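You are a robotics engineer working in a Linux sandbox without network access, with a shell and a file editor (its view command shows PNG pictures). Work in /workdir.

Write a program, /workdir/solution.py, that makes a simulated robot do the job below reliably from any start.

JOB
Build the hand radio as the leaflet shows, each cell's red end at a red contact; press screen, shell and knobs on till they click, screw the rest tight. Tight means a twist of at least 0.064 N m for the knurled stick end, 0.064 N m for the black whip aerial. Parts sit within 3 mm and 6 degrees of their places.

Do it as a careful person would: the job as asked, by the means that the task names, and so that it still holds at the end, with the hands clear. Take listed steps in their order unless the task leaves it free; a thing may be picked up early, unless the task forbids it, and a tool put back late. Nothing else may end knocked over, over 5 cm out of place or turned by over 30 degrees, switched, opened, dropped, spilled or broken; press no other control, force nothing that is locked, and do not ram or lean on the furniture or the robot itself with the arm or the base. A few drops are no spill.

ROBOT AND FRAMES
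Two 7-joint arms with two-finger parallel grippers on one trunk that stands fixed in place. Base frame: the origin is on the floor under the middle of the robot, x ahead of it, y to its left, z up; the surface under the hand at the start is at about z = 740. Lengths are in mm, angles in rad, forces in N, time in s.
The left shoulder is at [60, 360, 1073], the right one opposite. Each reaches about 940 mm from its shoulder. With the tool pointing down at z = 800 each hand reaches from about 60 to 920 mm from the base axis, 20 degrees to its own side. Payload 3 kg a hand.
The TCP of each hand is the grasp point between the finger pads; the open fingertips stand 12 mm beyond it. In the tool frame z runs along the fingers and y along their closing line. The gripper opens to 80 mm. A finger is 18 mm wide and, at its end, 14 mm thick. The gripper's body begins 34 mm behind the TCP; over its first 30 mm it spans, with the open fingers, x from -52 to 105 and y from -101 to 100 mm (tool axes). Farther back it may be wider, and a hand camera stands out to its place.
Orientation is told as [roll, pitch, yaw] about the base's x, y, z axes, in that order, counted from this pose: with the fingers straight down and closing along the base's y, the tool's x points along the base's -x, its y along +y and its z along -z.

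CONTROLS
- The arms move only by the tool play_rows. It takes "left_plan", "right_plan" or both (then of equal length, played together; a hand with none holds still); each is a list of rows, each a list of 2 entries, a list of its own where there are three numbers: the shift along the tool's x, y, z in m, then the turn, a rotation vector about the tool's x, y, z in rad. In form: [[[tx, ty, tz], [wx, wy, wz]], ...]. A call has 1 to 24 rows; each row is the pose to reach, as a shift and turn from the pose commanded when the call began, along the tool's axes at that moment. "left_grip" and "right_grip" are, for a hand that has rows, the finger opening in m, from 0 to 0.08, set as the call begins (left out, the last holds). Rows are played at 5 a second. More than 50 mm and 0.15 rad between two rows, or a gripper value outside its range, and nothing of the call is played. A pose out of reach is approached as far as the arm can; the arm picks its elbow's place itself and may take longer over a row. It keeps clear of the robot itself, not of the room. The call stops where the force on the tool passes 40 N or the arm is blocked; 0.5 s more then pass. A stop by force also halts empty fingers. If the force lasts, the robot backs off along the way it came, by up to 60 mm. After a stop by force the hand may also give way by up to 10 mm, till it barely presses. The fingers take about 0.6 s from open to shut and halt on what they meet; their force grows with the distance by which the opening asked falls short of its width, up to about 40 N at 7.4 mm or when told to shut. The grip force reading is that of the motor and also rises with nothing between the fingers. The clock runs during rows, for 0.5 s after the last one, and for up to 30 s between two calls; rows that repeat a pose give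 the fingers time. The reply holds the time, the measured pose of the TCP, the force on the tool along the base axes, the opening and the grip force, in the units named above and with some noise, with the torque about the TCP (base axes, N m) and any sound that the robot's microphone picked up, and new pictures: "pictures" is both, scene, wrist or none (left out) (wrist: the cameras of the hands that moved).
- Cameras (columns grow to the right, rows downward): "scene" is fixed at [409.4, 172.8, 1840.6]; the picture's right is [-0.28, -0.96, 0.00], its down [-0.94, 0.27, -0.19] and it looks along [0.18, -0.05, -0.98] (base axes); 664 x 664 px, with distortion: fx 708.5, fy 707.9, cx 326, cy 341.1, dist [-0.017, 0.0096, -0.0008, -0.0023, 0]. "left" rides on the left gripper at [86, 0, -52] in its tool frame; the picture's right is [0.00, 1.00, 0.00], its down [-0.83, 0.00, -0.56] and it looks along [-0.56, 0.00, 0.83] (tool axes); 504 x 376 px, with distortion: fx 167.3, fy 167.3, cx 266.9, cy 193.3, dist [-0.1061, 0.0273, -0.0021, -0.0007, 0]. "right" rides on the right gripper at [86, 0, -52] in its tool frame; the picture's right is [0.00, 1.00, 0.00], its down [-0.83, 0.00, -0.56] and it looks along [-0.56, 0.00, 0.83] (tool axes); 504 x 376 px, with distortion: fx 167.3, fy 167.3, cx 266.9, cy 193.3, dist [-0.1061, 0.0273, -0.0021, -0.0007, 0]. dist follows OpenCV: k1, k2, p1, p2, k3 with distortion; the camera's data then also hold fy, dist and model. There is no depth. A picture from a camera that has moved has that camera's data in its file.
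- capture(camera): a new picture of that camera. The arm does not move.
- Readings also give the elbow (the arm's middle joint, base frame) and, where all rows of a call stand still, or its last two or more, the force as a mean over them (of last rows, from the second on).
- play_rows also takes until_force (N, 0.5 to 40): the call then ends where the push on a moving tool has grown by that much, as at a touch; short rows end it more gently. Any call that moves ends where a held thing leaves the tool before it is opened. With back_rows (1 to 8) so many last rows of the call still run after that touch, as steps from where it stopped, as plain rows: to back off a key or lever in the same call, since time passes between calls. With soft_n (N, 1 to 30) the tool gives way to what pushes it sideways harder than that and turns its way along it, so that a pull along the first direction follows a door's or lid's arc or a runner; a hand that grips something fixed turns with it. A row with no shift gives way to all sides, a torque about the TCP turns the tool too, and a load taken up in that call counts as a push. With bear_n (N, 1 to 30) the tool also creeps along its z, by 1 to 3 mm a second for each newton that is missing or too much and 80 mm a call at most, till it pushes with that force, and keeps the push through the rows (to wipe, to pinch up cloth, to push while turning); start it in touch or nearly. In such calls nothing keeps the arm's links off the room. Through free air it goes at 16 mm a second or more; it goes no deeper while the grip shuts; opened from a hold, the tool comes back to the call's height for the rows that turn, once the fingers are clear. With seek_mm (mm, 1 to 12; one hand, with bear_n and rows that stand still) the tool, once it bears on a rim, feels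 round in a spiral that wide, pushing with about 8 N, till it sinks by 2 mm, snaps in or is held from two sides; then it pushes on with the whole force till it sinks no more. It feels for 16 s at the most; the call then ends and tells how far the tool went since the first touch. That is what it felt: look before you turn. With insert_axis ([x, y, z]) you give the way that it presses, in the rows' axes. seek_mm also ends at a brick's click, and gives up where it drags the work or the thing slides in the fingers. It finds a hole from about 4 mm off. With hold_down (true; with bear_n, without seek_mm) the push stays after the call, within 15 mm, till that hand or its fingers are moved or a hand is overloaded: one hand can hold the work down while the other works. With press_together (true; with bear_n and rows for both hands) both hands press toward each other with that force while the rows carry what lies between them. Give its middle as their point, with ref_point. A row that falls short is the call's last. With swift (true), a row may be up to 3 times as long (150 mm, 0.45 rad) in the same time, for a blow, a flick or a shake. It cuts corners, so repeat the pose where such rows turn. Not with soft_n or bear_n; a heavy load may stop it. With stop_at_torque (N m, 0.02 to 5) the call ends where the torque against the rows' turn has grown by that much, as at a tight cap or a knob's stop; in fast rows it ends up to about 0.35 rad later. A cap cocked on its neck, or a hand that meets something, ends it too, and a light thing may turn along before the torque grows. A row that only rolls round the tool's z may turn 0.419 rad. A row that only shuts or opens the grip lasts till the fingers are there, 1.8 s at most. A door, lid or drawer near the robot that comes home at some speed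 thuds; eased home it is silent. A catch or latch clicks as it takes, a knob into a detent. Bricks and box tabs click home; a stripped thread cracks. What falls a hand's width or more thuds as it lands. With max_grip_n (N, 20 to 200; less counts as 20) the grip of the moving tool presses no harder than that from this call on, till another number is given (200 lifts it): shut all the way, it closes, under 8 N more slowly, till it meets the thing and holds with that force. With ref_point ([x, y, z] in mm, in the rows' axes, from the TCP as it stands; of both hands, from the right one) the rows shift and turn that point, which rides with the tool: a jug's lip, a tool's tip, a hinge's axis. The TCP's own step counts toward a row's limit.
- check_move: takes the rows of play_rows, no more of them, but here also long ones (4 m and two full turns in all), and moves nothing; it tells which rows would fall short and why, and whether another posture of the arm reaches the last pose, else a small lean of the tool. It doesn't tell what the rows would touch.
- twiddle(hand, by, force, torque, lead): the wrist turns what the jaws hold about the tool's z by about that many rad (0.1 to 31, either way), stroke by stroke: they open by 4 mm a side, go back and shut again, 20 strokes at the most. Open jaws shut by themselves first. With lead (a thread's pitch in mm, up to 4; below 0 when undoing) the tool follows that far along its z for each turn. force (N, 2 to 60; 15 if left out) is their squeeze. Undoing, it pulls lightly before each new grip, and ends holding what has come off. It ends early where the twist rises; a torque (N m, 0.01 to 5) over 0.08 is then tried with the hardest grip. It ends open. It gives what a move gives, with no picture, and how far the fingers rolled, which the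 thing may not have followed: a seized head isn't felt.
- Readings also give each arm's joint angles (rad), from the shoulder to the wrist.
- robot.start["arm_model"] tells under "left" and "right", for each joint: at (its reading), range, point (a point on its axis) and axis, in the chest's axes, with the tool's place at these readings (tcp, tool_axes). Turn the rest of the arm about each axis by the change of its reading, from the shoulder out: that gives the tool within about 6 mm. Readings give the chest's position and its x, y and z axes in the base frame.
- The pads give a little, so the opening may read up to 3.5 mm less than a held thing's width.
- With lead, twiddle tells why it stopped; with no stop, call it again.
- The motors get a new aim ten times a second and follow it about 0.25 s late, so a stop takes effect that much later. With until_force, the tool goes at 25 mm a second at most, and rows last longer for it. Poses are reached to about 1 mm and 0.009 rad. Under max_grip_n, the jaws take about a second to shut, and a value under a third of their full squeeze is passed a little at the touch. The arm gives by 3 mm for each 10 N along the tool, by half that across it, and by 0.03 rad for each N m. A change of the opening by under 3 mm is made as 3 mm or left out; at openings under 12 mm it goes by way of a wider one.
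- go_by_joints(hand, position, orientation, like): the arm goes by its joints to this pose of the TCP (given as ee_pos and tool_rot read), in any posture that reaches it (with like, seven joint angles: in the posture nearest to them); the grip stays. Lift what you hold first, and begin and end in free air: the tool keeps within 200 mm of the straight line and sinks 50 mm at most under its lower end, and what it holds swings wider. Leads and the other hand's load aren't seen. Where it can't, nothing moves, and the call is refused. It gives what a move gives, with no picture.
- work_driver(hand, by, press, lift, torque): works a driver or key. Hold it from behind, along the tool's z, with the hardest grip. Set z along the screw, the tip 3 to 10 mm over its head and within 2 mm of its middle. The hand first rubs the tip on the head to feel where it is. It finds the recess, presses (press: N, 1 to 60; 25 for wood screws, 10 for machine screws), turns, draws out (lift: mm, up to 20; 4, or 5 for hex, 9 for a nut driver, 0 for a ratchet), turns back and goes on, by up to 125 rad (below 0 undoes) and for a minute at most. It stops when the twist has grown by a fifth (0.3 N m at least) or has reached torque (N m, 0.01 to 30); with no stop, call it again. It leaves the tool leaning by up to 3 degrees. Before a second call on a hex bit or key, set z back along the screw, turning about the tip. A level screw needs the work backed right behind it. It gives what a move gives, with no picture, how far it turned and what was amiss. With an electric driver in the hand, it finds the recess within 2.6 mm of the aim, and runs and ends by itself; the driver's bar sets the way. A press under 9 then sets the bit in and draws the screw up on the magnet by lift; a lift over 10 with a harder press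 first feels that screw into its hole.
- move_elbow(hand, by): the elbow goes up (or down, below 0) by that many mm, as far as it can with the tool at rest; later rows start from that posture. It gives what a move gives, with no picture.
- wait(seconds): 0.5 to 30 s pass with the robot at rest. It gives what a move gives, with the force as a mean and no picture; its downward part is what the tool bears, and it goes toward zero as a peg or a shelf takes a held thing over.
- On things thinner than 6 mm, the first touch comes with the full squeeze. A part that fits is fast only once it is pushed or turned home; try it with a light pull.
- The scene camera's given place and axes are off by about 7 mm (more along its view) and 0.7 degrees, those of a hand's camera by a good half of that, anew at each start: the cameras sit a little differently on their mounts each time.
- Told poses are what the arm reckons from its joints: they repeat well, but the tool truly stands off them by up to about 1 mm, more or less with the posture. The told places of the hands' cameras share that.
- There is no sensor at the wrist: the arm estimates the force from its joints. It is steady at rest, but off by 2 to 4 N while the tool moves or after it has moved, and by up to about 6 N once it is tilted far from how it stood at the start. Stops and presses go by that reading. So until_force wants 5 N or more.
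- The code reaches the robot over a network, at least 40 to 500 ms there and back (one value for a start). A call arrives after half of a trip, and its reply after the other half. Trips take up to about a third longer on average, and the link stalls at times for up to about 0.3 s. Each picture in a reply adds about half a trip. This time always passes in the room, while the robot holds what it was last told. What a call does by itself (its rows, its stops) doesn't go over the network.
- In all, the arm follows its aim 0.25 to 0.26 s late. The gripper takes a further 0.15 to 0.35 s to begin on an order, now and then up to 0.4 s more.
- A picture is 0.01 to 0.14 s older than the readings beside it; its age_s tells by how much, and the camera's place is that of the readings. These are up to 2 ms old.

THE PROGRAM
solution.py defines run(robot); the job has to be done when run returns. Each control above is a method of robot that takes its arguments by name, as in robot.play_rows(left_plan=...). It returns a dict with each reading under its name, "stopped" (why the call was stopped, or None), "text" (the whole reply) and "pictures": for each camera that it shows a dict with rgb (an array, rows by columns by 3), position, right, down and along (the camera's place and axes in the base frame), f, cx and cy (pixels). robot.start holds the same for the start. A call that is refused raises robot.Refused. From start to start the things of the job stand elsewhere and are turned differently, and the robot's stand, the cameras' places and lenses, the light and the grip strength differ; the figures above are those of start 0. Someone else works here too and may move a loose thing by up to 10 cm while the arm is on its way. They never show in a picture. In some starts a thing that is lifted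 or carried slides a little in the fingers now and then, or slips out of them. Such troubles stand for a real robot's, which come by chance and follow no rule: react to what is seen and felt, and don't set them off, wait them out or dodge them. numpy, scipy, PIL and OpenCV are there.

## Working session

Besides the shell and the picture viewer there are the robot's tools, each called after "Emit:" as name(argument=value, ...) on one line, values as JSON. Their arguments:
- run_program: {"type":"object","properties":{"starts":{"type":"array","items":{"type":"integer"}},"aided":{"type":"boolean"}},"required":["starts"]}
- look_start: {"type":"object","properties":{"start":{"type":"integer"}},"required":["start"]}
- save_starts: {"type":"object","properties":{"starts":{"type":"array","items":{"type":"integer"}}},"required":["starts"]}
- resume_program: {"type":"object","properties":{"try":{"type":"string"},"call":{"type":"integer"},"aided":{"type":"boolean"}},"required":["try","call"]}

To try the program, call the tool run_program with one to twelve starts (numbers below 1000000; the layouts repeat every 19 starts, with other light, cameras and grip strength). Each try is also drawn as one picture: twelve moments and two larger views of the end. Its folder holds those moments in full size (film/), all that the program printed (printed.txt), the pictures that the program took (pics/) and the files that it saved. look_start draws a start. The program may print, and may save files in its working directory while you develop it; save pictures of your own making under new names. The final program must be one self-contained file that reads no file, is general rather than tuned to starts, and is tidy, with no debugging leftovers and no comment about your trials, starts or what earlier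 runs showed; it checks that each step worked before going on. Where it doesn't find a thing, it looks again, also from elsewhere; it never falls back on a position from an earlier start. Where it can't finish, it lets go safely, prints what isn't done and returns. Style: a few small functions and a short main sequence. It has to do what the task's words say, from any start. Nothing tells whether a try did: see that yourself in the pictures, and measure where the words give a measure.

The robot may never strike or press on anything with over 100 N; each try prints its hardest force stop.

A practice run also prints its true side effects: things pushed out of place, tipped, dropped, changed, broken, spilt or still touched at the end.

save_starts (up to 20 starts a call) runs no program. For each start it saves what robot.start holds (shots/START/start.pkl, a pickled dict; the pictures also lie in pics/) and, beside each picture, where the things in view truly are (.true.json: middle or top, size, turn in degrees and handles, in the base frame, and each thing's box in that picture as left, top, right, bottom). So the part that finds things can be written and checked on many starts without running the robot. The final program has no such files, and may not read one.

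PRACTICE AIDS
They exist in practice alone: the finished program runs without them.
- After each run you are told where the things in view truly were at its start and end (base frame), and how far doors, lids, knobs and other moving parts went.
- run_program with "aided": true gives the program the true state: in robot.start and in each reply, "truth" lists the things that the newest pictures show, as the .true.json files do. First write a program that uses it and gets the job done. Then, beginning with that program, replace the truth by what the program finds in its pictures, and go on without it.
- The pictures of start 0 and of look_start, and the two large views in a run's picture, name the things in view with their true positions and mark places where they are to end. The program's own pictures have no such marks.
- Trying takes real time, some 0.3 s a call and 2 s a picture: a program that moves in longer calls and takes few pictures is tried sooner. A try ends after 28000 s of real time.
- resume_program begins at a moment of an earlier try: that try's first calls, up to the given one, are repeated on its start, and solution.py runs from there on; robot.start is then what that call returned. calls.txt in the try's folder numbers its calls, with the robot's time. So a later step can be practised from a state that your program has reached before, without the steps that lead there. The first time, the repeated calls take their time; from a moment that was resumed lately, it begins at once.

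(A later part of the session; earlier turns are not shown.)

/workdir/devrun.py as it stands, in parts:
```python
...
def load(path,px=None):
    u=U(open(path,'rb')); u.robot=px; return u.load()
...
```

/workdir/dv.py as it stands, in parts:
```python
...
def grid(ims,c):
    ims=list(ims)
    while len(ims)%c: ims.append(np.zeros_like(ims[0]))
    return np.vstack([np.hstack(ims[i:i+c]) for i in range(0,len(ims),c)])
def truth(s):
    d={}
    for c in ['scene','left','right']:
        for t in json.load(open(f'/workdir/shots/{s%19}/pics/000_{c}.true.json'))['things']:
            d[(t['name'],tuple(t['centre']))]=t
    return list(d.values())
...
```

```bash
cd /workdir; cat src/g_job.py
```

```text
from f_find import *  # DEV


# ---------------------------------------------------------------- taking and putting down

def checkpoint(state, tag):  # DEV
    pass  # DEV


def state(arm, home, tag, reply):  # DEV
    note(tag, (arm.tool - home)[:3, 3], arm.force, "w", arm.opening, str(reply["stopped"])[:90].split("hand): ")[-1][:45], [w for w in reply["text"].split("\n") if not w.startswith(("left", "right", "ch", "cl", "stopped"))])  # DEV


def hollowness(part, views, end):
    """For each view that faces one end (1 or -1) of a round part: how much darker than its rim the middle shows."""
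    shape = part.kind.shape
    centre, normal = apply(part.T, Z * shape.middle[2] * (1 + end)), part.T[:3, 2] * end
    ring = np.c_[np.cos(SPINS), np.sin(SPINS), 0 * SPINS] @ part.T[:3, :3].T
    shades = [[np.log(view.colours(centre + ring * r).mean(1) + 10) for r in (.8, shape.corners[:, 0].max() * .72)]
              for view in views if unit(view.eye - centre) @ normal > .45 and view.shows(centre)]
    return [np.median(rim) - np.mean(middle) for middle, rim in shades]


def find_bore(part, views, arms):
    """Turns a knob's or stick end's pose over if its bore is at the other end."""
    for end in (1, -1):
        if part.T[2, 2] * end > -.3 and not hollowness(part, views, end):
            ray = unit(-part.T[:3, 2] * end - .6 * Z)
            views = views + [look_at(nearest_arm(arms, part.middle), part.middle, 16, near=80, but=part, along=ray)]
    part.T = judge(part.kind, part.T, views, arms[0].bench, part).T
    top, foot = (np.mean(hollowness(part, views, end) or .25) for end in (1, -1))
    note("bore", part.kind.name, lean(part.T), *(np.array(hollowness(part, views, end)) for end in (1, -1)))  # DEV
    if top > foot:
        part.T = part.T @ pose(2 * part.kind.shape.middle * Z, X * np.pi)


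def locate(part, arms):
    """Measures a loose part from close by; one that is not there is lost."""
    bench, kind = arms[0].bench, part.kind
    views = inspect(arms, part.middle, kind.shape.size / 2 + 6, 2, but=part)
    found = judge(kind, part.T, views, bench, part)
    if found.score < 1.2 * SURE:
        search = match_any if bench.perch(part.middle, kind.shape.size / 2) else match
        found = max(found, search(kind, part.middle, views, bench, part), key=lambda p: p.score)
    note("locate", kind.name, found.score, found.middle, kind.apart(found.T, part.T), lean(found.T))  # DEV
    if found.score < LIKELY:
        bench.parts.remove(part)
        raise Trouble(f"the {kind.name} is not where it was")
    part.T = found.T
    if kind in (STICK, KNOB):
        find_bore(part, views, arms)


def settle(arm, goal):
    """Goes the last bit to a pose, and makes up for what the arm stops short."""
    arm.line(goal)
    arm.line(goal @ inv(arm.tool) @ arm.aim)


def sag(arm, view):
    """How much farther out of the fingers than thought a view shows the held part, and the share of edges met."""
    view, give = View(view.picture, arm.mount, np.eye(4), arm.opening), np.array([.01, .4, 3, 1e-3, 1e-3, 1e-3])
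    fits = [fit(arm.held.kind.shape, pose(Z * z) @ arm.hold, [view], give, (2, 1.5, 1.2)) for z in (0, 3, -3, 6)]
    T, share = max(fits, key=lambda f: f[1] - .015 * abs(f[0][2, 3] - arm.hold[2, 3]))
    return T[2, 3] - arm.hold[2, 3], share


def check_hold(arm, view):
    """Makes sure that the held part still sits in the fingers as it was gripped."""
    (before, fitted), (now, share) = arm.first_seen, sag(arm, view)
    note("hold", arm.opening - arm.width, "sag", now - before, "share", share, "of", fitted)  # DEV
    if abs(arm.opening - arm.width) > 1.5 or share < .5 * fitted or abs(now - before) > 1.8:
        raise Trouble(f"the {arm.held.kind.name} has slid in the fingers")


def grasp(part, plan):
    """Grips a part as planned."""
    arm, bench = plan.arm, plan.arm.bench
    cloud, goal = bench.cloud(part), part.T @ inv(plan.hold)
    note("plan", part.kind.name, arm.side, plan.cost, inv(plan.hold)[:3, 3], lean(goal), lean(plan.goal @ inv(plan.hold)), lean(plan.goal))  # DEV
    stroke = next((s for s in (22, 16, 11, 8) if hand_clearance(bench, goal, cloud, plan.width, s)[0] > 1.5), 6)
    arm.travel(pose(Z * HOVER) @ goal)
    view = arm.look(grip=plan.width + stroke)
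    shift, share = drift(view, [(part.kind.shape, part.T)], bench.neighbours(part.middle, part))
    note("pick", part.kind.name, arm.side, "stroke", stroke, "drift", shift, share)  # DEV
    if share < .22:
        raise Trouble(f"the {part.kind.name} is not under the hand")
    part.T, goal = pose(shift) @ part.T, pose(shift) @ goal
    arm.line(goal, until_force=8)
    note("at grip", (inv(goal) @ arm.tool)[:3, 3], rotvec(inv(goal) @ arm.tool) * 1000)  # DEV
    if arm.tool[2, 3] > goal[2, 3] + 2.5:
        raise Trouble(f"the fingers met something beside the {part.kind.name}")
    hold = pose((inv(arm.tool) @ part.T - plan.hold)[:3, 3] * [1, 0, 1]) @ plan.hold
    view = arm.look(grip=0, max_grip_n=45)
    if not -3.5 < arm.opening - plan.width < 1.5:
        arm.play([arm.aim], grip=plan.width + stroke)
        raise Trouble(f"the fingers did not shut on the {part.kind.name} as they should")
    arm.held, arm.hold, arm.width = part, hold, arm.opening
    arm.first_seen = sag(arm, view)
    note("gripped", arm.opening, "of", plan.width, *arm.first_seen)  # DEV


def lift(arm, **options):
    return arm.line(pose(Z * HOVER) @ arm.aim, **options)


def carry(arm, goal):
    """Lifts the gripped part and brings it over a goal; gives the view from there."""
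    if lift(arm)["stopped"]:
        raise Trouble(f"the {arm.held.kind.name} did not come free")
    arm.travel(pose(Z * HOVER) @ goal @ inv(arm.hold))
    view = arm.look()
    check_hold(arm, view)
    return view


def let_go(arm, stroke):
    """Opens the fingers a little and lifts the hand clear."""
    arm.held = None
    arm.play([arm.aim], grip=arm.width + stroke)
    arm.relax()
    lift(arm)


def set_down(arm, goal, slack=0.):
    """Lowers the held part onto the mat or the table and lets go; it may hang lower than thought by the slack."""
    part, home = arm.held, goal @ inv(arm.hold)
    arm.line(pose(Z * (5 + slack)) @ home)
    state(arm, home, "set", arm.line(pose(-Z * (1 + slack)) @ home, step=2, until_force=5))
    let_go(arm, 10)
    part.T = on_ground(part.kind, part.T, part.middle, arm.bench)


def put_aside(arm):
    """Sets the held part down on a free spot, tilted as it is."""
    part, bench = arm.held, arm.bench
    for spot, spin in itertools.product(free_spots(bench, part), sorted(SPINS - np.pi, key=abs)):
        goal = pose(spot, Z * spin) @ pose(-part.middle) @ part.T
        goal = pose(-Z * bench.hover(part.kind.shape, goal)) @ goal
        tool, cloud = goal @ inv(arm.hold), bench.cloud(part)
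        if reach_costs(arm, [tool], cloud)[0] < 1 and hand_clearance(bench, pose(Z * 2) @ tool, cloud, arm.width, 10) > 0:
            arm.travel(pose(Z * HOVER) @ tool)
            return set_down(arm, goal, slack=12)
    raise Trouble(f"there is no place for the {part.kind.name}")


def free_hands(arms):
    """Lifts the hands clear and puts down what they hold."""
    for arm in arms:
        arm.relax()
        if arm.tool[2, 3] < arm.bench.tray[2, 3] + 130 and lift(arm, until_force=15)["stopped"] and arm.held:
            let_go(arm, 5)
        if arm.held:
            put_aside(arm)


def set_right(part, goal, arms):
    """Measures a part and, while it lies badly, sets it down another way; gives the plan to take it to its goal."""
    for _ in range(5):
        locate(part, arms)
        plan = plan_seat(part, goal, arms)
        if plan:
            return plan
        plan = plan_upright(part, arms) or plan_shift(part, goal, arms)
        if not plan:
            break
        grasp(part, plan)
        carry(plan.arm, plan.goal)
        set_down(plan.arm, plan.goal)
    raise Trouble(f"there is no way to take the {part.kind.name} to its place")


# ---------------------------------------------------------------- building

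TIGHT = .09  # N m
TRIES = 8


class Seat:
    """A part's place in the radio, how far above it the way in begins, and the push that takes the part home."""

    def __init__(self, kind, at, depth, push, turn=(0, 0, 0)):
        self.kind, self.T, self.depth, self.push = kind, pose(at, turn), depth, push
        self.part, self.clicked = None, False


def radio_seats():
    """The seats in the order of the leaflet."""
    return [*(Seat(CELL, (-44, y + 32.3, 16.5), 14, 15, X * np.pi / 2) for y in (48.5, -48.5)),
            Seat(SENDER, (45, 0, 4.7), 8, 8), Seat(SPEAKER, (-43, 0, 4.7), 6.5, 8), Seat(BOARD, (1.5, 0, 9), 8, 8),
            Seat(SCREEN, (-8.6, 0, 10.6), 10, 25), *(Seat(POT, (42, y, 4.7), 7.5, 8) for y in (58, -58)),
            Seat(RED_GIMBAL, (0, 50, 5), 8.5, 8), Seat(BLUE_GIMBAL, (0, -50, 5), 8.5, 8),
            Seat(SHELL, (0, 0, 11.9), 25, 30), *(Seat(KNOB, (42, y, 36.6), 11, 25) for y in (58, -58)),
            *(Seat(STICK, (0, y, 44.3), 9, 8) for y in (50, -50)), Seat(AERIAL, (45, 0, 37.5), 9, 8)]


def radio_drift(view, bench, part, T):
    """By how much a view shows the radio shifted from where it is known to be, with a part at T in the way."""
    seated = [(shape, at) for shape, at in bench.seated() if at is not part.T]
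    if any(shape is SHELL.shape for shape, _ in seated):
        return drift(view, seated, [(part.kind.shape, T)])[0]
    return drift(view, [(MARKS, bench.tray)], seated + [(part.kind.shape, T)])[0]


def insert(arm, seat, home):
    """Lowers the held part into its seat, feeling for the seat if it meets a rim."""
    sunk = home[2, 3] + (5.3 if seat.kind in SCREWED else 2.8)
    state(arm, home, "down", arm.line(pose(Z * (home[2, 3] - 3 - arm.aim[2, 3])) @ arm.aim, step=2, until_force=6))
    for width in (3, 5):
        if arm.tool[2, 3] > sunk:
            touch = arm.tool[2, 3]
            state(arm, home, "seek", arm.play([arm.aim], bear_n=seat.push, seek_mm=width))
            arm.relax()
            if seat.kind in SCREWED and arm.tool[2, 3] < touch - 3:
                return
    if arm.tool[2, 3] > sunk:
        raise Trouble(f"the {seat.kind.name} did not go in")


def press(arm, seat, home):
    """Pushes the held part home; gives whether it has clicked, if it should."""
    state(arm, home, "push", arm.play([arm.aim] * 6, bear_n=seat.push))
    if seat.kind in CLICKED and not arm.clicked:
        state(arm, home, "push", arm.play([arm.aim] * 15, bear_n=30))
    seat.clicked |= arm.clicked
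    return seat.clicked or seat.kind not in CLICKED


def screw(arm, home):
    """Turns the part that the hand has set on a thread; gives whether it got tight."""
    state(arm, home, "push", arm.play([arm.aim] * 3, bear_n=5))
    arm.held = None
    arm.relax()
    for _ in range(4):
        reply = arm.read(arm.robot.twiddle(hand=arm.side, by=20, lead=.7, torque=TIGHT))
        state(arm, home, "twiddle", reply)  # DEV
        if reply["stopped"]:
            break
    arm.relax()
    return "torque asked" in str(reply["stopped"])


def confirm(part, goal, view, arms):
    """Makes sure from a view, or else from a closer look, that a part sits at its goal."""
    bench, shape = arms[0].bench, part.kind.shape
    shown = pose(radio_drift(view, bench, part, goal)) @ goal
    others = bench.neighbours(goal[:3, 3], part)
    T, share = fit(shape, shown, [view], np.array([1, 1, 2, .03, .03, .03]), others=others)
    note("seated", part.kind.name, apply(T, shape.middle) - apply(shown, shape.middle), part.kind.apart(T, shown), share)  # DEV
    part.T, part.seated = goal, False
    if share < .42 or part.kind.apart(T, shown) > 2.5:
        locate(part, arms)
        if part.kind.apart(part.T, goal) > 3.5:
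            raise Trouble(f"the {part.kind.name} is not in its place")
    part.T, part.seated = goal, True


def fit_part(seat, arms):
    """Brings the nearest part of its kind to a seat and makes it fast."""
    bench = arms[0].bench
    goal = bench.tray @ seat.T
    loose = [part for part in bench.parts if part.kind is seat.kind and not part.seated]
    if not loose:
        raise Trouble(f"the {seat.kind.name} was not found")
    part = min(loose, key=lambda part: norm(part.middle - goal[:3, 3]))
    plan = set_right(part, goal, arms)
    arm = plan.arm
    arm.clicked = False
    grasp(part, plan)
    if part.kind.apart(part.T, goal) < 5.5:
        home = pose(Z * (goal[2, 3] - part.T[2, 3])) @ arm.tool
    else:
        view = carry(arm, plan.goal)
        home = pose(radio_drift(view, bench, part, part.T)) @ plan.goal @ inv(arm.hold)
        note("aim", (home - plan.goal @ inv(arm.hold))[:3, 3])  # DEV
        checkpoint((arms, SEATS), "hover" + seat.kind.name)  # DEV
        settle(arm, pose(Z * (seat.depth + 3)) @ home)
    insert(arm, seat, home)
    fast = screw(arm, home) if seat.kind in SCREWED else press(arm, seat, home)
    let_go(arm, 6)
    confirm(part, goal, arm.look(), arms)
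    if not fast:
        part.seated = False
        raise Trouble(f"the {seat.kind.name} is not fast yet")
    seat.part = part


def review(seats, arms):
    """Makes sure that the parts in the open radio are still in their seats."""
    bench = arms[0].bench
    for side in (1, -1):
        mine = [seat for seat in seats if seat.part and (seat.T[1, 3] >= 0) == (side > 0)]
        view = mine and look_at(nearest_arm(arms, bench.tray[:3, 3]), apply(bench.tray, (0, 32 * side, 20)), 60,
                                near=125, along=-Z)
        for seat in mine:
            part, seat.part = seat.part, None
            confirm(part, part.T, view, arms)
            seat.part = part


def build(seats, arms):
    """Fills the seats in their order; after trouble it takes stock and tries again."""
    bench, troubles, shaken = arms[0].bench, [], False
    while seat := next((seat for seat in seats if not seat.part), None):
        try:
            if shaken:
                free_hands(arms)
                find_lost(arms)
            if seat.kind is SHELL or shaken and seat.kind not in (KNOB, *SCREWED):
                review(seats, arms)
            bench.scene, shaken = scene_view(arms), False
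            fit_part(seat, arms)
            checkpoint((arms, seats), "done" + seat.kind.name)  # DEV
        except (Trouble, arms[0].robot.Refused) as trouble:
            note("TROUBLE", trouble)  # DEV
            troubles, shaken = troubles + [seat], True
            if troubles.count(seat) == TRIES:
                raise
            print(f"Trying again: {trouble}.")


def run(robot):
    seats, arms = radio_seats(), []
    globals()["SEATS"] = seats  # DEV
    try:
        arms = set_up(robot)
        get_bearings(arms)
        checkpoint((arms, seats), "bearings")  # DEV
        build(seats, arms)
    except (Trouble, robot.Refused) as trouble:
        print(f"Stopped: {trouble}.")
    with contextlib.suppress(Trouble, robot.Refused):
        free_hands(arms)
    for arm in arms:
        arm.park()
    undone = [seat.kind.name for seat in seats if not seat.part]
    print("Not fitted: " + ", ".join(undone) + "." if undone else "The radio is built.")
```

```bash
cd /workdir; cat devrun.py quick.py tr.sh ed.py pv.py t15.py chk.py; ls runs | tail -30
```

```text
"""dev harness: call counter, trace, checkpoints"""
import os,sys,time,pickle,json,traceback,glob,io
sys.path[:0]=['/workdir','/workdir/src']
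import numpy as np
np.set_printoptions(precision=2,suppress=True,linewidth=220)
import b_kit
KINDS={k.name:k for k in b_kit.STOCK}
def fmt(w):
    if isinstance(w,(float,np.floating)): return f'{w:.3g}' if abs(w)<100 else f'{w:.1f}'
    return str(w)
class Proxy:
    def __init__(s,robot):
        s.r=robot; s.start=robot.start; s.Refused=robot.Refused; s.n=0; s.f=open('trace.txt','w',buffering=1); s.last=robot.start; s.truth={}; s.t0=time.time()
    def note(s,*w): print(f'#{s.n}',*map(fmt,w),file=s.f)
    def __getattr__(s,name):
        if name.startswith('__'): raise AttributeError(name)
        def call(**k):
            try: r=getattr(s.r,name)(**k)
            except s.Refused as e:
                print(f'  {s.n+1} {name} REFUSED {e}',file=s.f); raise
            s.n+=1; s.last=r
            side=k.get('hand') or ('left' if 'left_plan' in k else 'right' if 'right_plan' in k else 'left')
            o={a:(np.round(b,4).tolist() if not isinstance(b,str) else b) for a,b in k.items() if a not in('left_plan','right_plan','like','position','orientation','hand')}
            pl=k.get(side+'_plan'); mv=f'{len(pl)}x{np.array(pl[-1][0])*1000}' if pl else ''
            extra=[l for l in r.get('text','').split('\n') if l and not l.startswith(('left_','right_','chest','clock')) and 'joints allow a turn' not in l]
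            try: print(f"  {s.n} t{r['clock']:.0f} {name[:5]} {side[0]} {mv} {o or ''} -> {np.array(r[side+'_ee_pos'])} F{np.array(r[side+'_contact_force'])} w{r[side+'_gripper_width']} {r['stopped'] or ''} {extra}",file=s.f)
            except KeyError: print(f'  {s.n} {name}',file=s.f)
            return r
        return call
class P(pickle.Pickler):
    def persistent_id(s,o):
        if isinstance(o,Proxy): return 'robot'
        if isinstance(o,b_kit.Kind): return 'k:'+o.name
class U(pickle.Unpickler):
    def persistent_load(s,i): return s.robot if i=='robot' else KINDS[i[2:]]
def save(px,state,tag):
    P(open(f'ck_{px.n}_{tag.replace(" ","")}.pkl','wb')).dump(dict(state=state,n=px.n,clock=px.last['clock'])); px.note('CHECKPOINT',tag,'wall',time.time()-px.t0,'cpu',time.process_time())
def load(path,px=None):
    u=U(open(path,'rb')); u.robot=px; return u.load()
def resume(px):
    c=px.start['clock']
    if c<.01: return None
    tr=open('/workdir/resume.txt').read().split()
    f=[f for t in tr[::2] for f in glob.glob(f'/workdir/runs/{t}/ck_{tr[1]}_*.pkl')][0]
    d=load(f,px); px.n=d['n']; px.note('resumed',f,d['clock'],c); return d['state']
def hook(px):
    for name,m in list(sys.modules.items()):
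        if getattr(m,'__file__',None) and '/workdir/src/' in m.__file__:
            m.note=px.note; m.checkpoint=lambda state,tag: save(px,state,tag); m.PX=px
import os
import g_job as m
from g_job import *
from ds import NAMES
from dv import truth
START=int(os.getcwd().split('start')[1].split('_')[0])
def quick_bearings(px):
    arms=set_up(px); bench=arms[0].bench
    for t in truth(START):
        K=NAMES.get(t['name'])
        if K is None: continue
        R=turned(Z*np.radians(t['yaw']+90*(K is not CELL)))@(turned(Y*np.pi/2) if K is CELL or t['tilt']>50 else np.eye(4))
        bench.parts.append(Part(K,pose(t['centre'])@R@pose(-K.shape.middle),0))
    for arm in arms: tune(arm,tray_views(arm,130),scan(arm,[(-200,100),(-80,190)]))
    view=scene_view(arms); bench.scene=View(view.picture,pose(-bench.tray[:3,:2]@spot_marks(view,bench.tray)[1])@view.camera); px.note("scene",spot_marks(view,bench.tray))
    return arms
#!/bin/bash
# usage: tr.sh run [from [to]]
grep -E "^#" runs/$1/trace.txt | grep -vE "CHECKPOINT| tune | posture | at grip |HEARD" | awk -v a=${2:-0} -v b=${3:-99999} '{n=substr($1,2)+0; if(n>=a&&n<=b)print}' | sed -E 's/ +/ /g; s/\[ /[/g; s/ \]/]/g; s/the force on the tool changed by as much as w/force/; s/[0-9.]+e-0[5-9]/0/g; s/ \[\]$//; s/it sank and bears again, or is held from two /sank/; s/the twist at the wrist rose to the torque ask/TORQUE/' | cut -c1-190
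def sub(f,a,b,n=1):
    f='/workdir/src/'+f; s=open(f).read(); assert s.count(a)>=1,(f,a); open(f,'w').write(s.replace(a,b,n))
def between(f,a,b,new):
    f='/workdir/src/'+f; s=open(f).read(); i=s.index(a); j=s.index(b,i) if b else len(s); open(f,'w').write(s[:i]+new+s[j:])
"""views from a run's pics with the calibrated mounts of a checkpoint"""
from ds import *
import devrun,json,glob
from dv import truth
from g_job import *
from PIL import Image
def pic(f):
    p=json.load(open(f[:-4]+'.json')); p['rgb']=np.array(Image.open(f).convert('RGB')); return p
def run_views(run,arms):
    out=[]
    for f in sorted(glob.glob(f'/workdir/runs/{run}/pics/*.png')):
        n,side=f.split('/')[-1][:-4].split('_')
        if side=='scene': continue
        arm=arms[side=='right']; p=pic(f); p0=pic(f'/workdir/runs/{run}/pics/000_{side}.png')
        told=pose((86,0,-52),np.transpose([[0,1,0],unit(np.array([-.83,0,-.56])),unit(np.array([-.56,0,.83]))]))
        c=camera_pose(p); tilt=np.radians(34); told=pose((86,0,-52),np.transpose([[0,1,0],[-np.cos(tilt),0,-np.sin(tilt)],[-np.sin(tilt),0,np.cos(tilt)]]))
        if getattr(arm,'told',None) is not None: told=arm.told
        tool=inv(arm.bias)@c@inv(told)
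        v=View(p,tool@arm.mount,tool); v.n=int(n); v.side=side; out.append(v)
    return out
from pv import *
import time
d=devrun.load(glob.glob('runs/012_start2/ck_*doneblue*.pkl')[0]); arms=d['state'][0]; b=arms[0].bench
p=min((p for p in b.parts if p.kind is STICK),key=lambda p:norm(p.middle-[481,-85,746]))
for at in ((446,0),(481,-85)):
  for yaw in (0,90,300):
    p.T=pose((*at,746.2),Z*np.radians(yaw))@turned(Y*np.pi/2)@pose(-STICK.shape.middle)
    t=time.time(); pl=plan_upright(p,arms); k='up'
    if not pl: pl=plan_shift(p,b.tray@radio_seats()[13].T,arms); k='shift'
    print(at,yaw,k,pl and (pl.arm.side,round(pl.cost,2),pl.goal[:3,3],pl.goal[:3,2]),round(time.time()-t,1))
import sys,glob,pickle
import devrun
from ds import *
from dv import truth
import g_job
for r in sys.argv[1:]:
  for d in sorted(glob.glob(f'runs/{r}*')):
    s=int(d.split('start')[1]); f=sorted(glob.glob(d+'/ck_*bearings.pkl'))
    if not f: print(d,'no ck'); continue
    D=devrun.load(f[0]); arms=D['state'][0]; B=arms[0].bench; out=[]
    for t in truth(s):
        K=NAMES.get(t['name'])
        if K is None: continue
        P=[p for p in B.parts if p.kind is K]
        if not P: out.append(f'MISSING {K.name}'); continue
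        p=min(P,key=lambda p:norm(p.middle-t['centre'])); e=p.middle-t['centre']; tl=np.degrees(np.arccos(np.clip(p.T[2,2],-1,1)))
        if norm(e)>2.5 or (K is not CELL and abs(tl-t['tilt'])>5): out.append(f"{K.name} {e} {tl:.0f}/{t['tilt']} s{p.score:.2f}")
    print(d,D['n'],round(D['clock']),B.tray[:3,3],out)
011_start0
011_start11
011_start15
011_start2
011_start3
011_start4
011_start6
011_start7
011_start8
011_start9
012_start0
012_start11
012_start13
012_start15
012_start16
012_start2
012_start3
012_start4
012_start6
012_start7
012_start8
012_start9
013_start0
013_start11
013_start13
013_start2
013_start3
013_start4
013_start7
013_start8
```

```bash
cd /workdir; for s in 2 4 13; do echo == $s; ./tr.sh 013_start$s; done
```

```text
== 2
#31 scene (np.float32(0.06462137), array([25, -5]))
#36 locate pot 0.568 [540.07 -22.79 770.6] 0.77 0
#36 plan pot left 0.603 [0. -0. 21.8] 0 0 0
#40 pick pot left stroke 22 drift [0.26 -0.1 -0.01] 0.757
#42 gripped 17.2 of 17.8 -2.18 0.524
#45 DROPPED pot [678.81 46.4 835.09]
#45 TROUBLE dropped
#51 change [432.72 -243.51 761.56] 0.0138
#51 change [400.47 -117.13 761.56] 0.0112
#51 change [644.67 -262.01 761.56] 0.0108
#51 change [806.87 344.07 761.56] 0.00545
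#57 lost pot 0.146 [432.61 -246.82 751.32] [-0.65 0.55 -0.51]
#63 lost pot 0.13 [412.23 -113.68 762.58] [-0.65 0.64 0.42]
#69 lost pot 0 [644.67 -262.01 780.56] [0. 0. 1.]
#78 lost pot 0.266 [804.97 350.64 764.13] [0.75 0.47 0.47]
#85 locate pot 0.663 [434.56 109.42 761.41] 0.882 0
#85 plan pot left 0.55 [0. 0. 21.8] 0 0 0
#87 pick pot left stroke 22 drift [-0.03 0.18 -0.] 0.713
#89 gripped 17 of 17.8 0.224 0.492
#92 hold 0 sag -0.307 share 0.562 of 0.492
#92 aim [-0.07 -0.05 0.09]
#95 down [0.15 0.08 0.46] [0.9 -0.2 -0.2] w 17 force
#96 push [0.55 -0.02 0.36] [-0.3 0.4 8.6] w 17 None
#100 seated pot [0.33 0.34 0.32] 1.03 0.661
#107 locate pot 0.233 [812.76 358.04 751.46] 74.1 1.57
#107 plan pot left 2.2 [-2. 17. 10.8] 0 0 1.57
#109 pick pot left stroke 22 drift [-0.56 0.16 0.01] 0.121
#109 TROUBLE the pot is not under the hand
#114 seated pot [0.44 -0.48 -0.2] 1.01 0.687
#121 locate pot 0.152 [811.57 351.91 751.46] 66.6 1.57
#121 TROUBLE the pot is not where it was
#127 change [453.36 -243.63 761.56] 0.00888
#133 lost pot 0.147 [470.05 -245.75 761.98] [-0.77 0.4 0.5]
#170 identify pot [818.08 -260.02 749.56] [('pot', 0.24)]
#174 identify pot [814.06 -236.02 749.56] [('pot', 0.24)]
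#177 TROUBLE the right arm did not get to where it was sent
#183 change [932.4 -239.56 761.56] 0.0617
#183 change [816.33 110.64 761.56] 0.0421
#183 change [676.29 380. 761.56] 0.0399
#183 change [881.66 -271.28 761.56] 0.0315
#188 route 240 -5.43 3
#190 lost pot 0.25 [927.51 -254.38 759.22] [0.47 0.29 -0.83]
#190 route 240 -1.11 26
#199 lost pot 0.216 [816.9 123.92 751.46] [0. 1. -0.]
#205 lost pot 0 [676.29 380. 780.56] [0. 0. 1.]
#214 lost pot 0.199 [879.5 -263.19 765.64] [-0.33 0.24 0.91]
#216 seated pot [0.74 -0.33 -1.06] 1.48 0.771
#225 locate pot 0.183 [941.69 -255.24 751.46] 43.9 1.57
#225 TROUBLE there is no way to take the pot to its place
#225 Traceback (most recent call last):
== 4
#31 scene (np.float32(0.3078062), array([-4, -13]))
#37 locate sender 0.433 [898.36 324.43 759.23] 1.4 0
#37 TROUBLE there is no way to take the sender to its place
#48 locate sender 0.561 [898.4 324.4 759.45] 0.376 0
#48 TROUBLE there is no way to take the sender to its place
#58 locate sender 0.537 [898.15 324.32 759.36] 0.296 0
#58 TROUBLE there is no way to take the sender to its place
#68 locate sender 0.525 [898.16 324.28 759.43] 0.24 0
#68 TROUBLE there is no way to take the sender to its place
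#68 Traceback (most recent call last):
== 13
#31 scene (np.float32(0.35403514), array([16, 4]))
#36 locate sender 0.516 [735.41 410.96 769.02] 0.554 0
#36 plan sender left 0.587 [0. -0. 20.8] 0 0 0
#38 pick sender left stroke 22 drift [0.89 0.19 -0.01] 0.529
#40 gripped 15.4 of 15.6 0.445 0.275
#43 hold 0 sag -0.0764 share 0.459 of 0.275
#43 aim [-0.09 -0.13 -0.01]
#46 down [0.93 0.3 8.23] [-2.2 1.6 2.3] w 15.4 force
#47 seek [0.03 0.9 0.43] [-1.2 -1.1 1.3] w 15.4 sank['the left tool went since the first touch: [-0.9, 0.6, -7.5]']
#49 push [0.23 0.8 0.43] [-4.2 0.5 7.3] w 15.4 None
#53 seated sender [0.19 -0.3 -0.36] 0.841 0.641
#55 seated sender [0.1 -0.31 -0.03] 0.519 0.644
#62 locate upper shell 0.681 [704.83 -194.39 768.85] 1.04 0
#62 plan upper shell right 0.937 [13.8 0. 37.8] 0 0 0
#64 pick upper shell right stroke 22 drift [0.28 0.14 -0.03] 0.669
#66 gripped 11.5 of 12 -0.29 0.622
#69 hold 0 sag 0.117 share 0.674 of 0.622
#69 aim [-0.11 0.27 0.02]
#72 down [0.44 0. 1.08] [0.7 -0.2 -0.8] w 11.5 force
#73 push [0.64 0. -0.12] [-12.1 -7.8 28.9] w 11.5 None ['heard: snap']
#77 seated upper shell [0.6 0.63 0.11] 1.45 0.761
#85 locate aerial 0.508 [805.24 -109.78 789.36] 0.713 0
#85 plan aerial right 0.64 [-0. 0. 55.] 0 0 0
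#87 pick aerial right stroke 22 drift [0.47 -0.44 0.02] 0.664
#89 gripped 12.2 of 12.4 2.35 0.593
#90 TROUBLE row 10 steps farther than a row can; nothing moved
#96 set [-0.58 0.48 0.67] [-0.9 -1.1 1.1] w 12.2 force
#106 locate aerial 0.556 [412.08 13.59 780.31] 0.607 0
#106 plan aerial left 0.188 [-0. 0. 55.] 0 0 0
#108 pick aerial left stroke 22 drift [-0.73 0.11 0.01] 0.654
#110 gripped 12.2 of 12.4 1.75 0.468
#111 route 240 -5.49 14
#113 hold 0 sag -1.13 share 0.579 of 0.468
#113 aim [0.61 0.31 -0.]
#116 down [-0.54 0.46 2.24] [-1.4 0.8 3.1] w 12.2 force
#117 push [-0.44 0.46 2.14] [-1.4 0.8 5.1] w 12.2 None
#119 twiddle [-0.64 0.06 0.94] [-1.2 0.7 1.4] w 21.4 None ['fingers rolled: 16.581', 'strokes: 6']
#120 twiddle [-1.14 0.06 0.44] [-1.4 -0.8 0.8] w 21.4 TORQUE ['fingers rolled: 8.133', 'strokes: 5']
#125 seated aerial [-0.01 -0.08 -0.9] 2.25 0.64
```

```bash
cd /workdir; ls runs/013_start2 runs/013_start2/pics | head -60; cat runs/013_start2/printed.txt | head -30; grep -vE "^#" runs/013_start2/trace.txt | sed -n 168,182p | cut -c1-260
```

```text
runs/013_start2:
calls.txt
ck_100_donepot.pkl
ck_92_hoverpot.pkl
film
film.png
pics
printed.txt
solution.py
trace.txt

runs/013_start2/pics:
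000_left.json
000_left.png
000_right.json
000_right.png
000_scene.json
000_scene.png
005_left.json
005_left.png
008_left.json
008_left.png
011_left.json
011_left.png
013_left.json
013_left.png
016_left.json
016_left.png
019_left.json
019_left.png
025_right.json
025_right.png
027_right.json
027_right.png
030_right.json
030_right.png
033_right.json
033_right.png
035_right.json
035_right.png
038_right.json
038_right.png
042_scene.json
042_scene.png
043_scene.json
043_scene.png
045_right.json
045_right.png
048_right.json
048_right.png
054_left.json
054_left.png
056_left.json
056_left.png
068_scene.json
068_scene.png
070_right.json
070_right.png
073_right.json
073_right.png
Trying again: dropped.
Trying again: the pot is not under the hand.
Trying again: the pot is not where it was.
Trying again: the right arm did not get to where it was sent.
  168 t369 play_ r 1x[0. 0. 0.] {'pictures': 'wrist'} -> [ 831.2 -261.8  843.5] F[ 2.2 -0.5  0. ] w80.0  []
  169 t372 play_ r 11x[-21.05   0.44  34.56]  -> [ 861.7 -261.2  816.1] F[ 0.8 -1.   0.8] w80.0  []
  170 t373 play_ r 1x[0. 0. 0.] {'pictures': 'wrist'} -> [ 861.7 -261.2  816.1] F[ 0.9 -0.9  0.8] w80.0  []
  171 t376 play_ r 7x[-35.71  52.22 -36.99]  -> [ 820.9 -225.5  866.7] F[1.1 0.3 1.6] w80.0  []
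  172 t377 play_ r 1x[0. 0. 0.] {'pictures': 'wrist'} -> [ 820.9 -225.5  866.7] F[1.2 0.3 1.6] w80.0  []
  173 t380 play_ r 10x[-36.32  60.66  47.9 ]  -> [ 797.1 -146.9  843.5] F[ 0.5 -1.3  1.5] w80.0  []
  174 t381 play_ r 1x[0. 0. 0.] {'pictures': 'wrist'} -> [ 797.1 -146.8  844.1] F[ 0.9 -1.4  1.3] w80.0  []
  175 t385 play_ r 10x[  17.07 -117.18   18.28]  -> [ 851.2 -251.4  819.7] F[ 0.1 -0.1  1.6] w80.0  []
  176 t386 play_ r 1x[0. 0. 0.] {'pictures': 'wrist'} -> [ 851.3 -250.9  819.5] F[ 0.2 -0.9  1.7] w80.0  []
  177 t389 play_ r 10x[-41.38  34.33 -21.06]  -> [ 834.5 -213.3  869.3] F[-3.7  0.2 17.1] w79.8  []
  178 t390 go_by l   -> [ 369.9  480.2 1000.1] F[ 0.9 -0.9 -0.7] w44.0  []
  179 t391 go_by r   -> [ 834.1 -213.1  870.4] F[-1.  -0.1  4.8] w80.0  []
  180 t393 play_ r 2x[-24.06  -0.91 -38.02] {'until_force': 15} -> [ 834.2 -213.2  914.2] F[0.5 0.2 2. ] w80.0  []
  181 t397 play_ r 16x[ 407.63   -6.43 -358.46]  -> [ 369.9 -480.9  999.9] F[-0.2 -0.2  2. ] w80.0  []
  182 t398 go_by r   -> [ 370.2 -481.   999.7] F[ 1.9 -0.7  0.2] w80.0  []
```

```bash
cd /workdir; cat ds.py dv.py; ./tr.sh 013_start8 | tail -40
```

```text
import sys; sys.path[:0]=['/workdir','/workdir/src']
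import pickle,numpy as np,cv2
from dv import grid,gam
STARTS=[0,1,2,4,5,6,7,10,13,14,15,16]
def load(s): return pickle.load(open(f'/workdir/runs/006_start{s}/log.pkl','rb'))
from c_see import *
np.set_printoptions(precision=2,suppress=True,linewidth=220)
def views_of(s,d=None):
    d=d or load(s); cal=pickle.load(open('/workdir/v/cal.pkl','rb'))
    out=[]
    for e in d['log']:
        v=View(e['picture'],e['tool']@cal[s,e['side']][1],e['tool']); v.tag=e['tag']; v.side=e['side']; out.append(v)
    return d,out,cal[s,'left'][0]
def crop(v,c,half,n=240,draw=(),g=.7,col=(0,255,255)):
    c=np.array(c,float); dd=unit(c-v.eye); up=Z if abs(dd[2])<.995 else v.camera[:3,1]
    r=unit(np.cross(dd,up)); dn=np.cross(dd,r); k=(np.arange(n)+.5-n/2)/n*2*half
    uv=v.project(c+k[None,:,None]*r+k[:,None,None]*dn).astype(np.float32)
    im=gam(cv2.remap(np.ascontiguousarray(v.picture['rgb'][...,::-1]),uv[...,0],uv[...,1],cv2.INTER_CUBIC),g)
    for sh,T in draw:
        P=sh.outline(T,v.eye)[0]; q=P-v.eye; q=q*(norm(c-v.eye)/(q@dd))[:,None]
        for a,b in zip(q@r,q@dn):
            cv2.circle(im,(int((a/half+1)*n/2*16-8),int((b/half+1)*n/2*16-8)),12,col,-1,cv2.LINE_AA,4)
    return im
def label(im,t): cv2.putText(im,str(t),(3,13),0,.45,(255,255,255),3); cv2.putText(im,str(t),(3,13),0,.45,(0,0,0)); return im
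NAMES={'round cell':CELL,'red stick gimbal':RED_GIMBAL,'blue stick gimbal':BLUE_GIMBAL,'trim pot':POT,'small speaker':SPEAKER,'main circuit board':BOARD,'sender module':SENDER,'radio screen':SCREEN,'upper radio shell':SHELL,'orange trim knob':KNOB,'knurled stick end':STICK,'black whip aerial':AERIAL}
import numpy as np,cv2,pickle,json
def Kof(p): return np.array([[p['f'],0,p['cx']],[0,p['fy'],p['cy']],[0,0,1.]])
def proj(p,X):
    X=np.atleast_2d(np.array(X,float))
    c=(X-p['position'])@np.array([p['right'],p['down'],p['along']]).T
    return cv2.projectPoints(c,np.zeros(3),np.zeros(3),Kof(p),np.array(p['dist'],float))[0][:,0]
def virt(p,T,half,n=400):
    """virtual upright pinhole view centred on T"""
    T=np.array(T,float); d=T-p['position']; d/=np.linalg.norm(d)
    up=np.array([0,0,1.]) if abs(d[2])<.995 else np.array(p['down'])
    r=np.cross(d,up); r/=np.linalg.norm(r); dn=np.cross(d,r)
    g=(np.arange(n)+.5-n/2)/n*2*half
    X=T+g[None,:,None]*r+g[:,None,None]*dn
    uv=proj(p,X.reshape(-1,3)).reshape(n,n,2).astype(np.float32)
    return cv2.remap(np.ascontiguousarray(p['rgb'][:,:,::-1]),uv[...,0],uv[...,1],cv2.INTER_CUBIC)
def grid(ims,c):
    ims=list(ims)
    while len(ims)%c: ims.append(np.zeros_like(ims[0]))
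    return np.vstack([np.hstack(ims[i:i+c]) for i in range(0,len(ims),c)])
def truth(s):
    d={}
    for c in ['scene','left','right']:
        for t in json.load(open(f'/workdir/shots/{s%19}/pics/000_{c}.true.json'))['things']:
            d[(t['name'],tuple(t['centre']))]=t
    return list(d.values())
def gam(im,g=.7): return (255*(im/255.)**g).astype(np.uint8)
#86 locate knob 0.393 [528.63 -20.69 755.89] 0.497 0
#86 bore knob 0 [0.04 0.01]
#86 plan knob right 0.606 [-0. 0. 13.95] 0 0 0
#86 route 110 -0.951 13
#88 pick knob right stroke 22 drift [0.28 0.01 -0.] 0.664
#90 gripped 19.2 of 20 0.0271 0.346
#93 DROPPED knob [681.44 86.13 851.89]
#93 TROUBLE dropped
#99 change [567.82 -36.52 761.] 0.271
#99 change [707.64 578.84 761.] 0.0438
#99 change [745.04 368.88 761.] 0.0291
#99 change [741.81 429.21 761.] 0.0251
#105 lost knob 0.0211 [558.16 -40.09 760.22] [-0.75 0.07 -0.66]
#114 lost knob 0.019 [718.4 575.63 751.39] [-0.51 0.11 -0.85]
#120 lost knob 0.023 [745.06 373.58 758.86] [-0.97 -0.07 0.24]
#126 lost knob 0.00522 [739.67 414.34 752.93] [-0.84 -0.05 -0.54]
#160 identify knob [462.4 -639.96 749.] [('knob', 0.01)]
#163 TROUBLE the left arm did not get to where it was sent
#168 change [567.87 -36.57 761.] 0.27
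#168 change [690.29 -40.12 761.] 0.0839
#168 change [706.47 578.62 761.] 0.0726
#168 change [658.15 37.31 761.] 0.0683
#174 lost knob 0.0237 [564.2 -30.14 759.78] [-0.82 0.08 0.57]
#182 lost knob 0.025 [703.89 -37.45 759.01] [-1. 0. 0.]
#190 lost knob 0.015 [716.78 585.67 752.02] [-0.5 -0.12 -0.85]
#196 lost knob 0.0208 [647.49 46.35 792.9] [-0.76 0.13 -0.64]
#230 identify knob [462.4 -639.96 749.] [('knob', 0.02)]
#236 identify knob [401.24 635.99 749.] [('knob', 0.02)]
#237 TROUBLE the left arm did not get to where it was sent
#243 change [567.82 -36.53 761.] 0.271
#243 change [740.2 408.64 761.] 0.0953
#243 change [689.42 -43.24 761.] 0.0894
#243 change [708.89 572.82 761.] 0.0864
#249 lost knob 0.0233 [576.27 -30.67 759.03] [1. 0. 0.]
#258 lost knob 0.0223 [741.6 402.9 750.02] [1. 0. -0.]
#266 lost knob 0.0178 [694.98 -50.01 794.71] [-0.47 -0.11 -0.88]
#274 lost knob 0.0183 [721.35 579.18 751.24] [-0.52 0.02 -0.85]
#308 identify knob [462.4 -639.96 749.] [('knob', 0.02)]
#311 TROUBLE the left arm did not get to where it was sent
#311 Traceback (most recent call last):
```

```bash
cd /workdir; ls runs/013_start8/pics/*scene.png; ls runs/013_start2/pics/*scene.png; grep -n capt runs/013_start8/trace.txt
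```

```text
runs/013_start8/pics/000_scene.png
runs/013_start8/pics/042_scene.png
runs/013_start8/pics/043_scene.png
runs/013_start8/pics/079_scene.png
runs/013_start8/pics/106_scene.png
runs/013_start8/pics/126_scene.png
runs/013_start8/pics/204_scene.png
runs/013_start8/pics/286_scene.png
runs/013_start2/pics/000_scene.png
runs/013_start2/pics/042_scene.png
runs/013_start2/pics/043_scene.png
runs/013_start2/pics/068_scene.png
runs/013_start2/pics/106_scene.png
runs/013_start2/pics/131_scene.png
runs/013_start2/pics/147_scene.png
runs/013_start2/pics/158_scene.png
runs/013_start2/pics/219_scene.png
runs/013_start2/pics/260_scene.png
34:  31 capture
36:  32 capture
78:  60 capture
114:  82 capture
143:  99 capture
233:  168 capture
328:  243 capture
```

```bash
cd /workdir; python -c "
import cv2,numpy as np
a=[cv2.imread(f'runs/013_start8/pics/{n}_scene.png') for n in ('106','126')]
b=[cv2.imread(f'runs/013_start2/pics/{n}_scene.png') for n in ('043','068')]
cv2.imwrite('v/a.png',np.vstack([np.hstack(a),np.hstack(b)]))"
```

```text
(no output)
```

View /workdir/v/a.png

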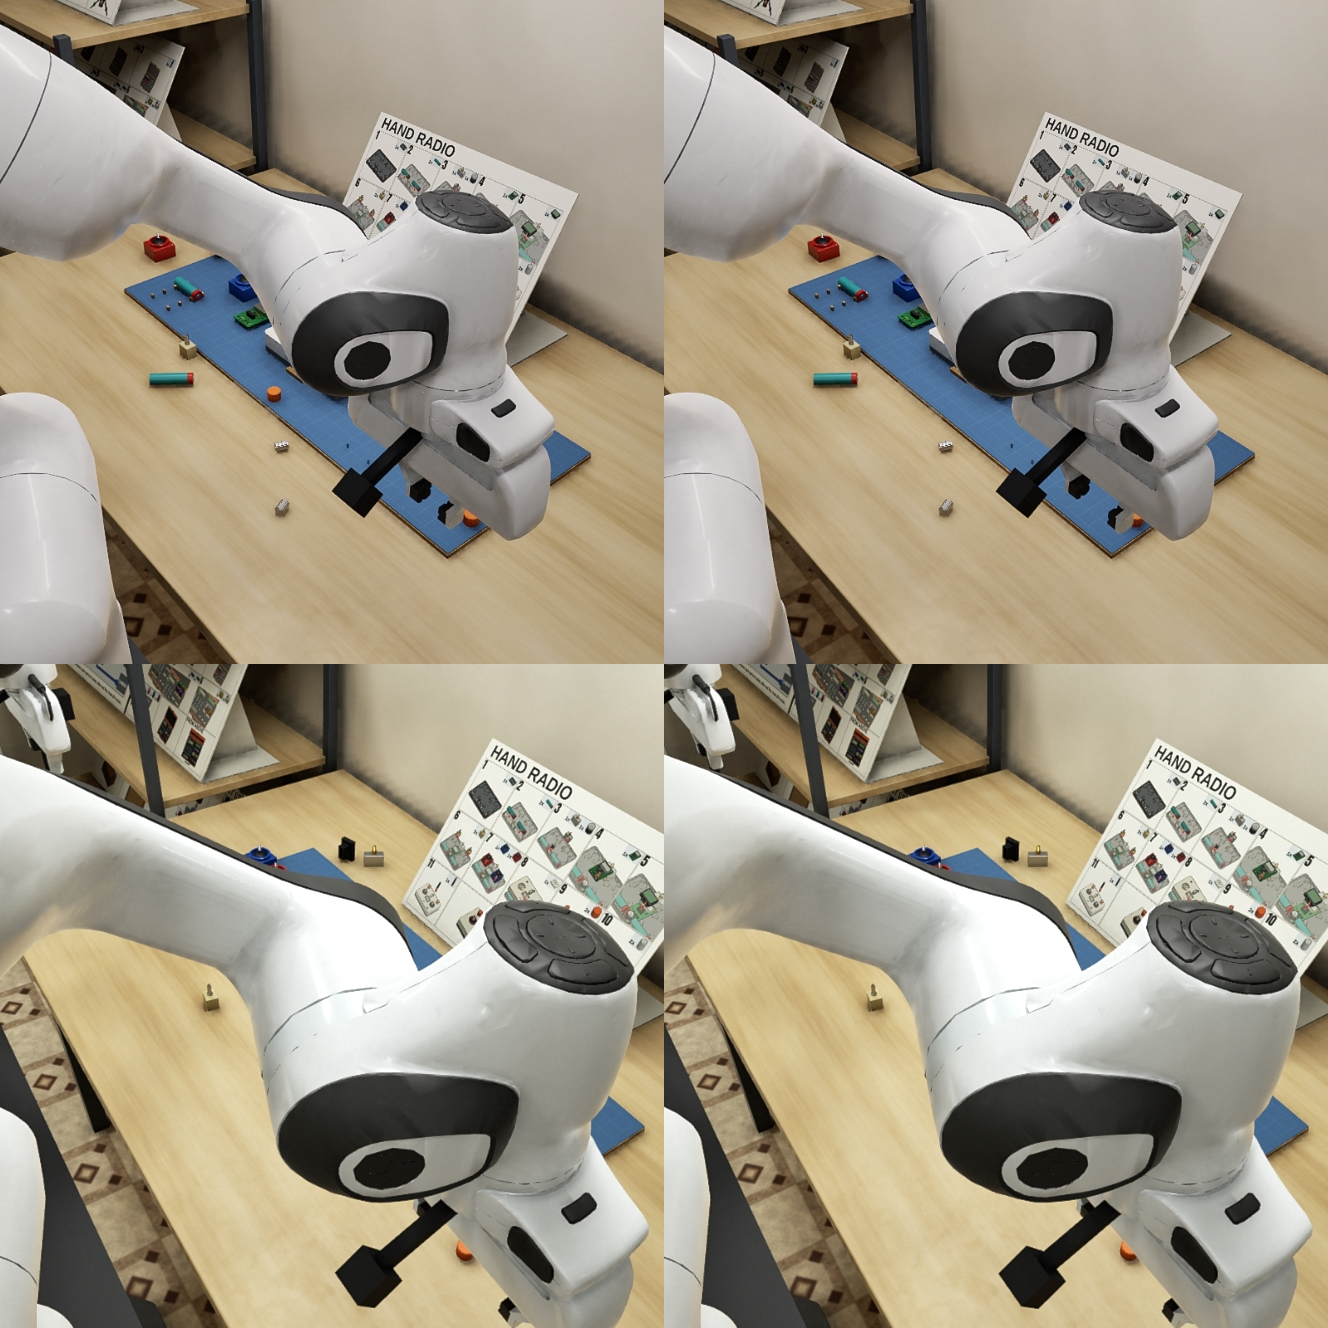

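```bash
cd /workdir; ls shots; python -c "
import json,glob,numpy as np,cv2
from dv import *
np.set_printoptions(precision=2,suppress=True,linewidth=200)
ims=[]
for s in sorted(map(int,__import__('os').listdir('shots'))):
    p=json.load(open(f'shots/{s}/pics/000_scene.json')); print(s,np.array(p['position']).round(),np.array(p['along']),round(p['f']),[t['centre'] for t in truth(s) if 'lower' in t['name']])
    if s<19: ims.append(cv2.resize(cv2.imread(f'shots/{s}/pics/000_scene.png'),(380,380),interpolation=cv2.INTER_AREA))
cv2.imwrite('v/a.png',grid(ims,5))"
```

```text
0
1
10
11
12
13
14
15
16
17
18
2
3
4
5
6
7
8
9
0 [ 409.  173. 1841.] [ 0.18 -0.05 -0.98] 708 []
1 [ -30. -958. 1531.] [ 0.51  0.68 -0.53] 888 []
2 [ 137. -634. 1484.] [ 0.41  0.61 -0.68] 734 []
3 [ 367.  -53. 1788.] [ 0.16  0.06 -0.98] 662 []
4 [ 212. -879. 1564.] [ 0.3   0.77 -0.57] 888 []
5 [ 352. -880. 1191.] [ 0.13  0.9  -0.41] 566 []
6 [ 412.   36. 1817.] [ 0.17 -0.02 -0.99] 735 []
7 [ 333.  172. 1781.] [ 0.29 -0.07 -0.95] 718 []
8 [ -65. -861. 1574.] [ 0.53  0.63 -0.57] 888 []
9 [ 395.  -84. 1823.] [ 0.23  0.11 -0.97] 753 []
10 [   9.  732. 1258.] [ 0.63 -0.66 -0.4 ] 712 []
11 [  49.  -60. 2064.] [ 0.35  0.03 -0.94] 888 []
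12 [ 253. -434. 2090.] [ 0.23  0.35 -0.91] 830 []
13 [ 282. -268. 2068.] [ 0.24  0.32 -0.92] 840 []
14 [ 265. -806. 1059.] [ 0.34  0.9  -0.27] 672 []
15 [ 266. -206. 2107.] [ 0.24  0.29 -0.93] 836 []
16 [  117. -1024.  1365.] [ 0.37  0.83 -0.41] 885 []
17 [ 351.  -54. 1766.] [ 0.23  0.05 -0.97] 681 []
18 [ 303. -515. 1504.] [ 0.4   0.55 -0.73] 763 []
```

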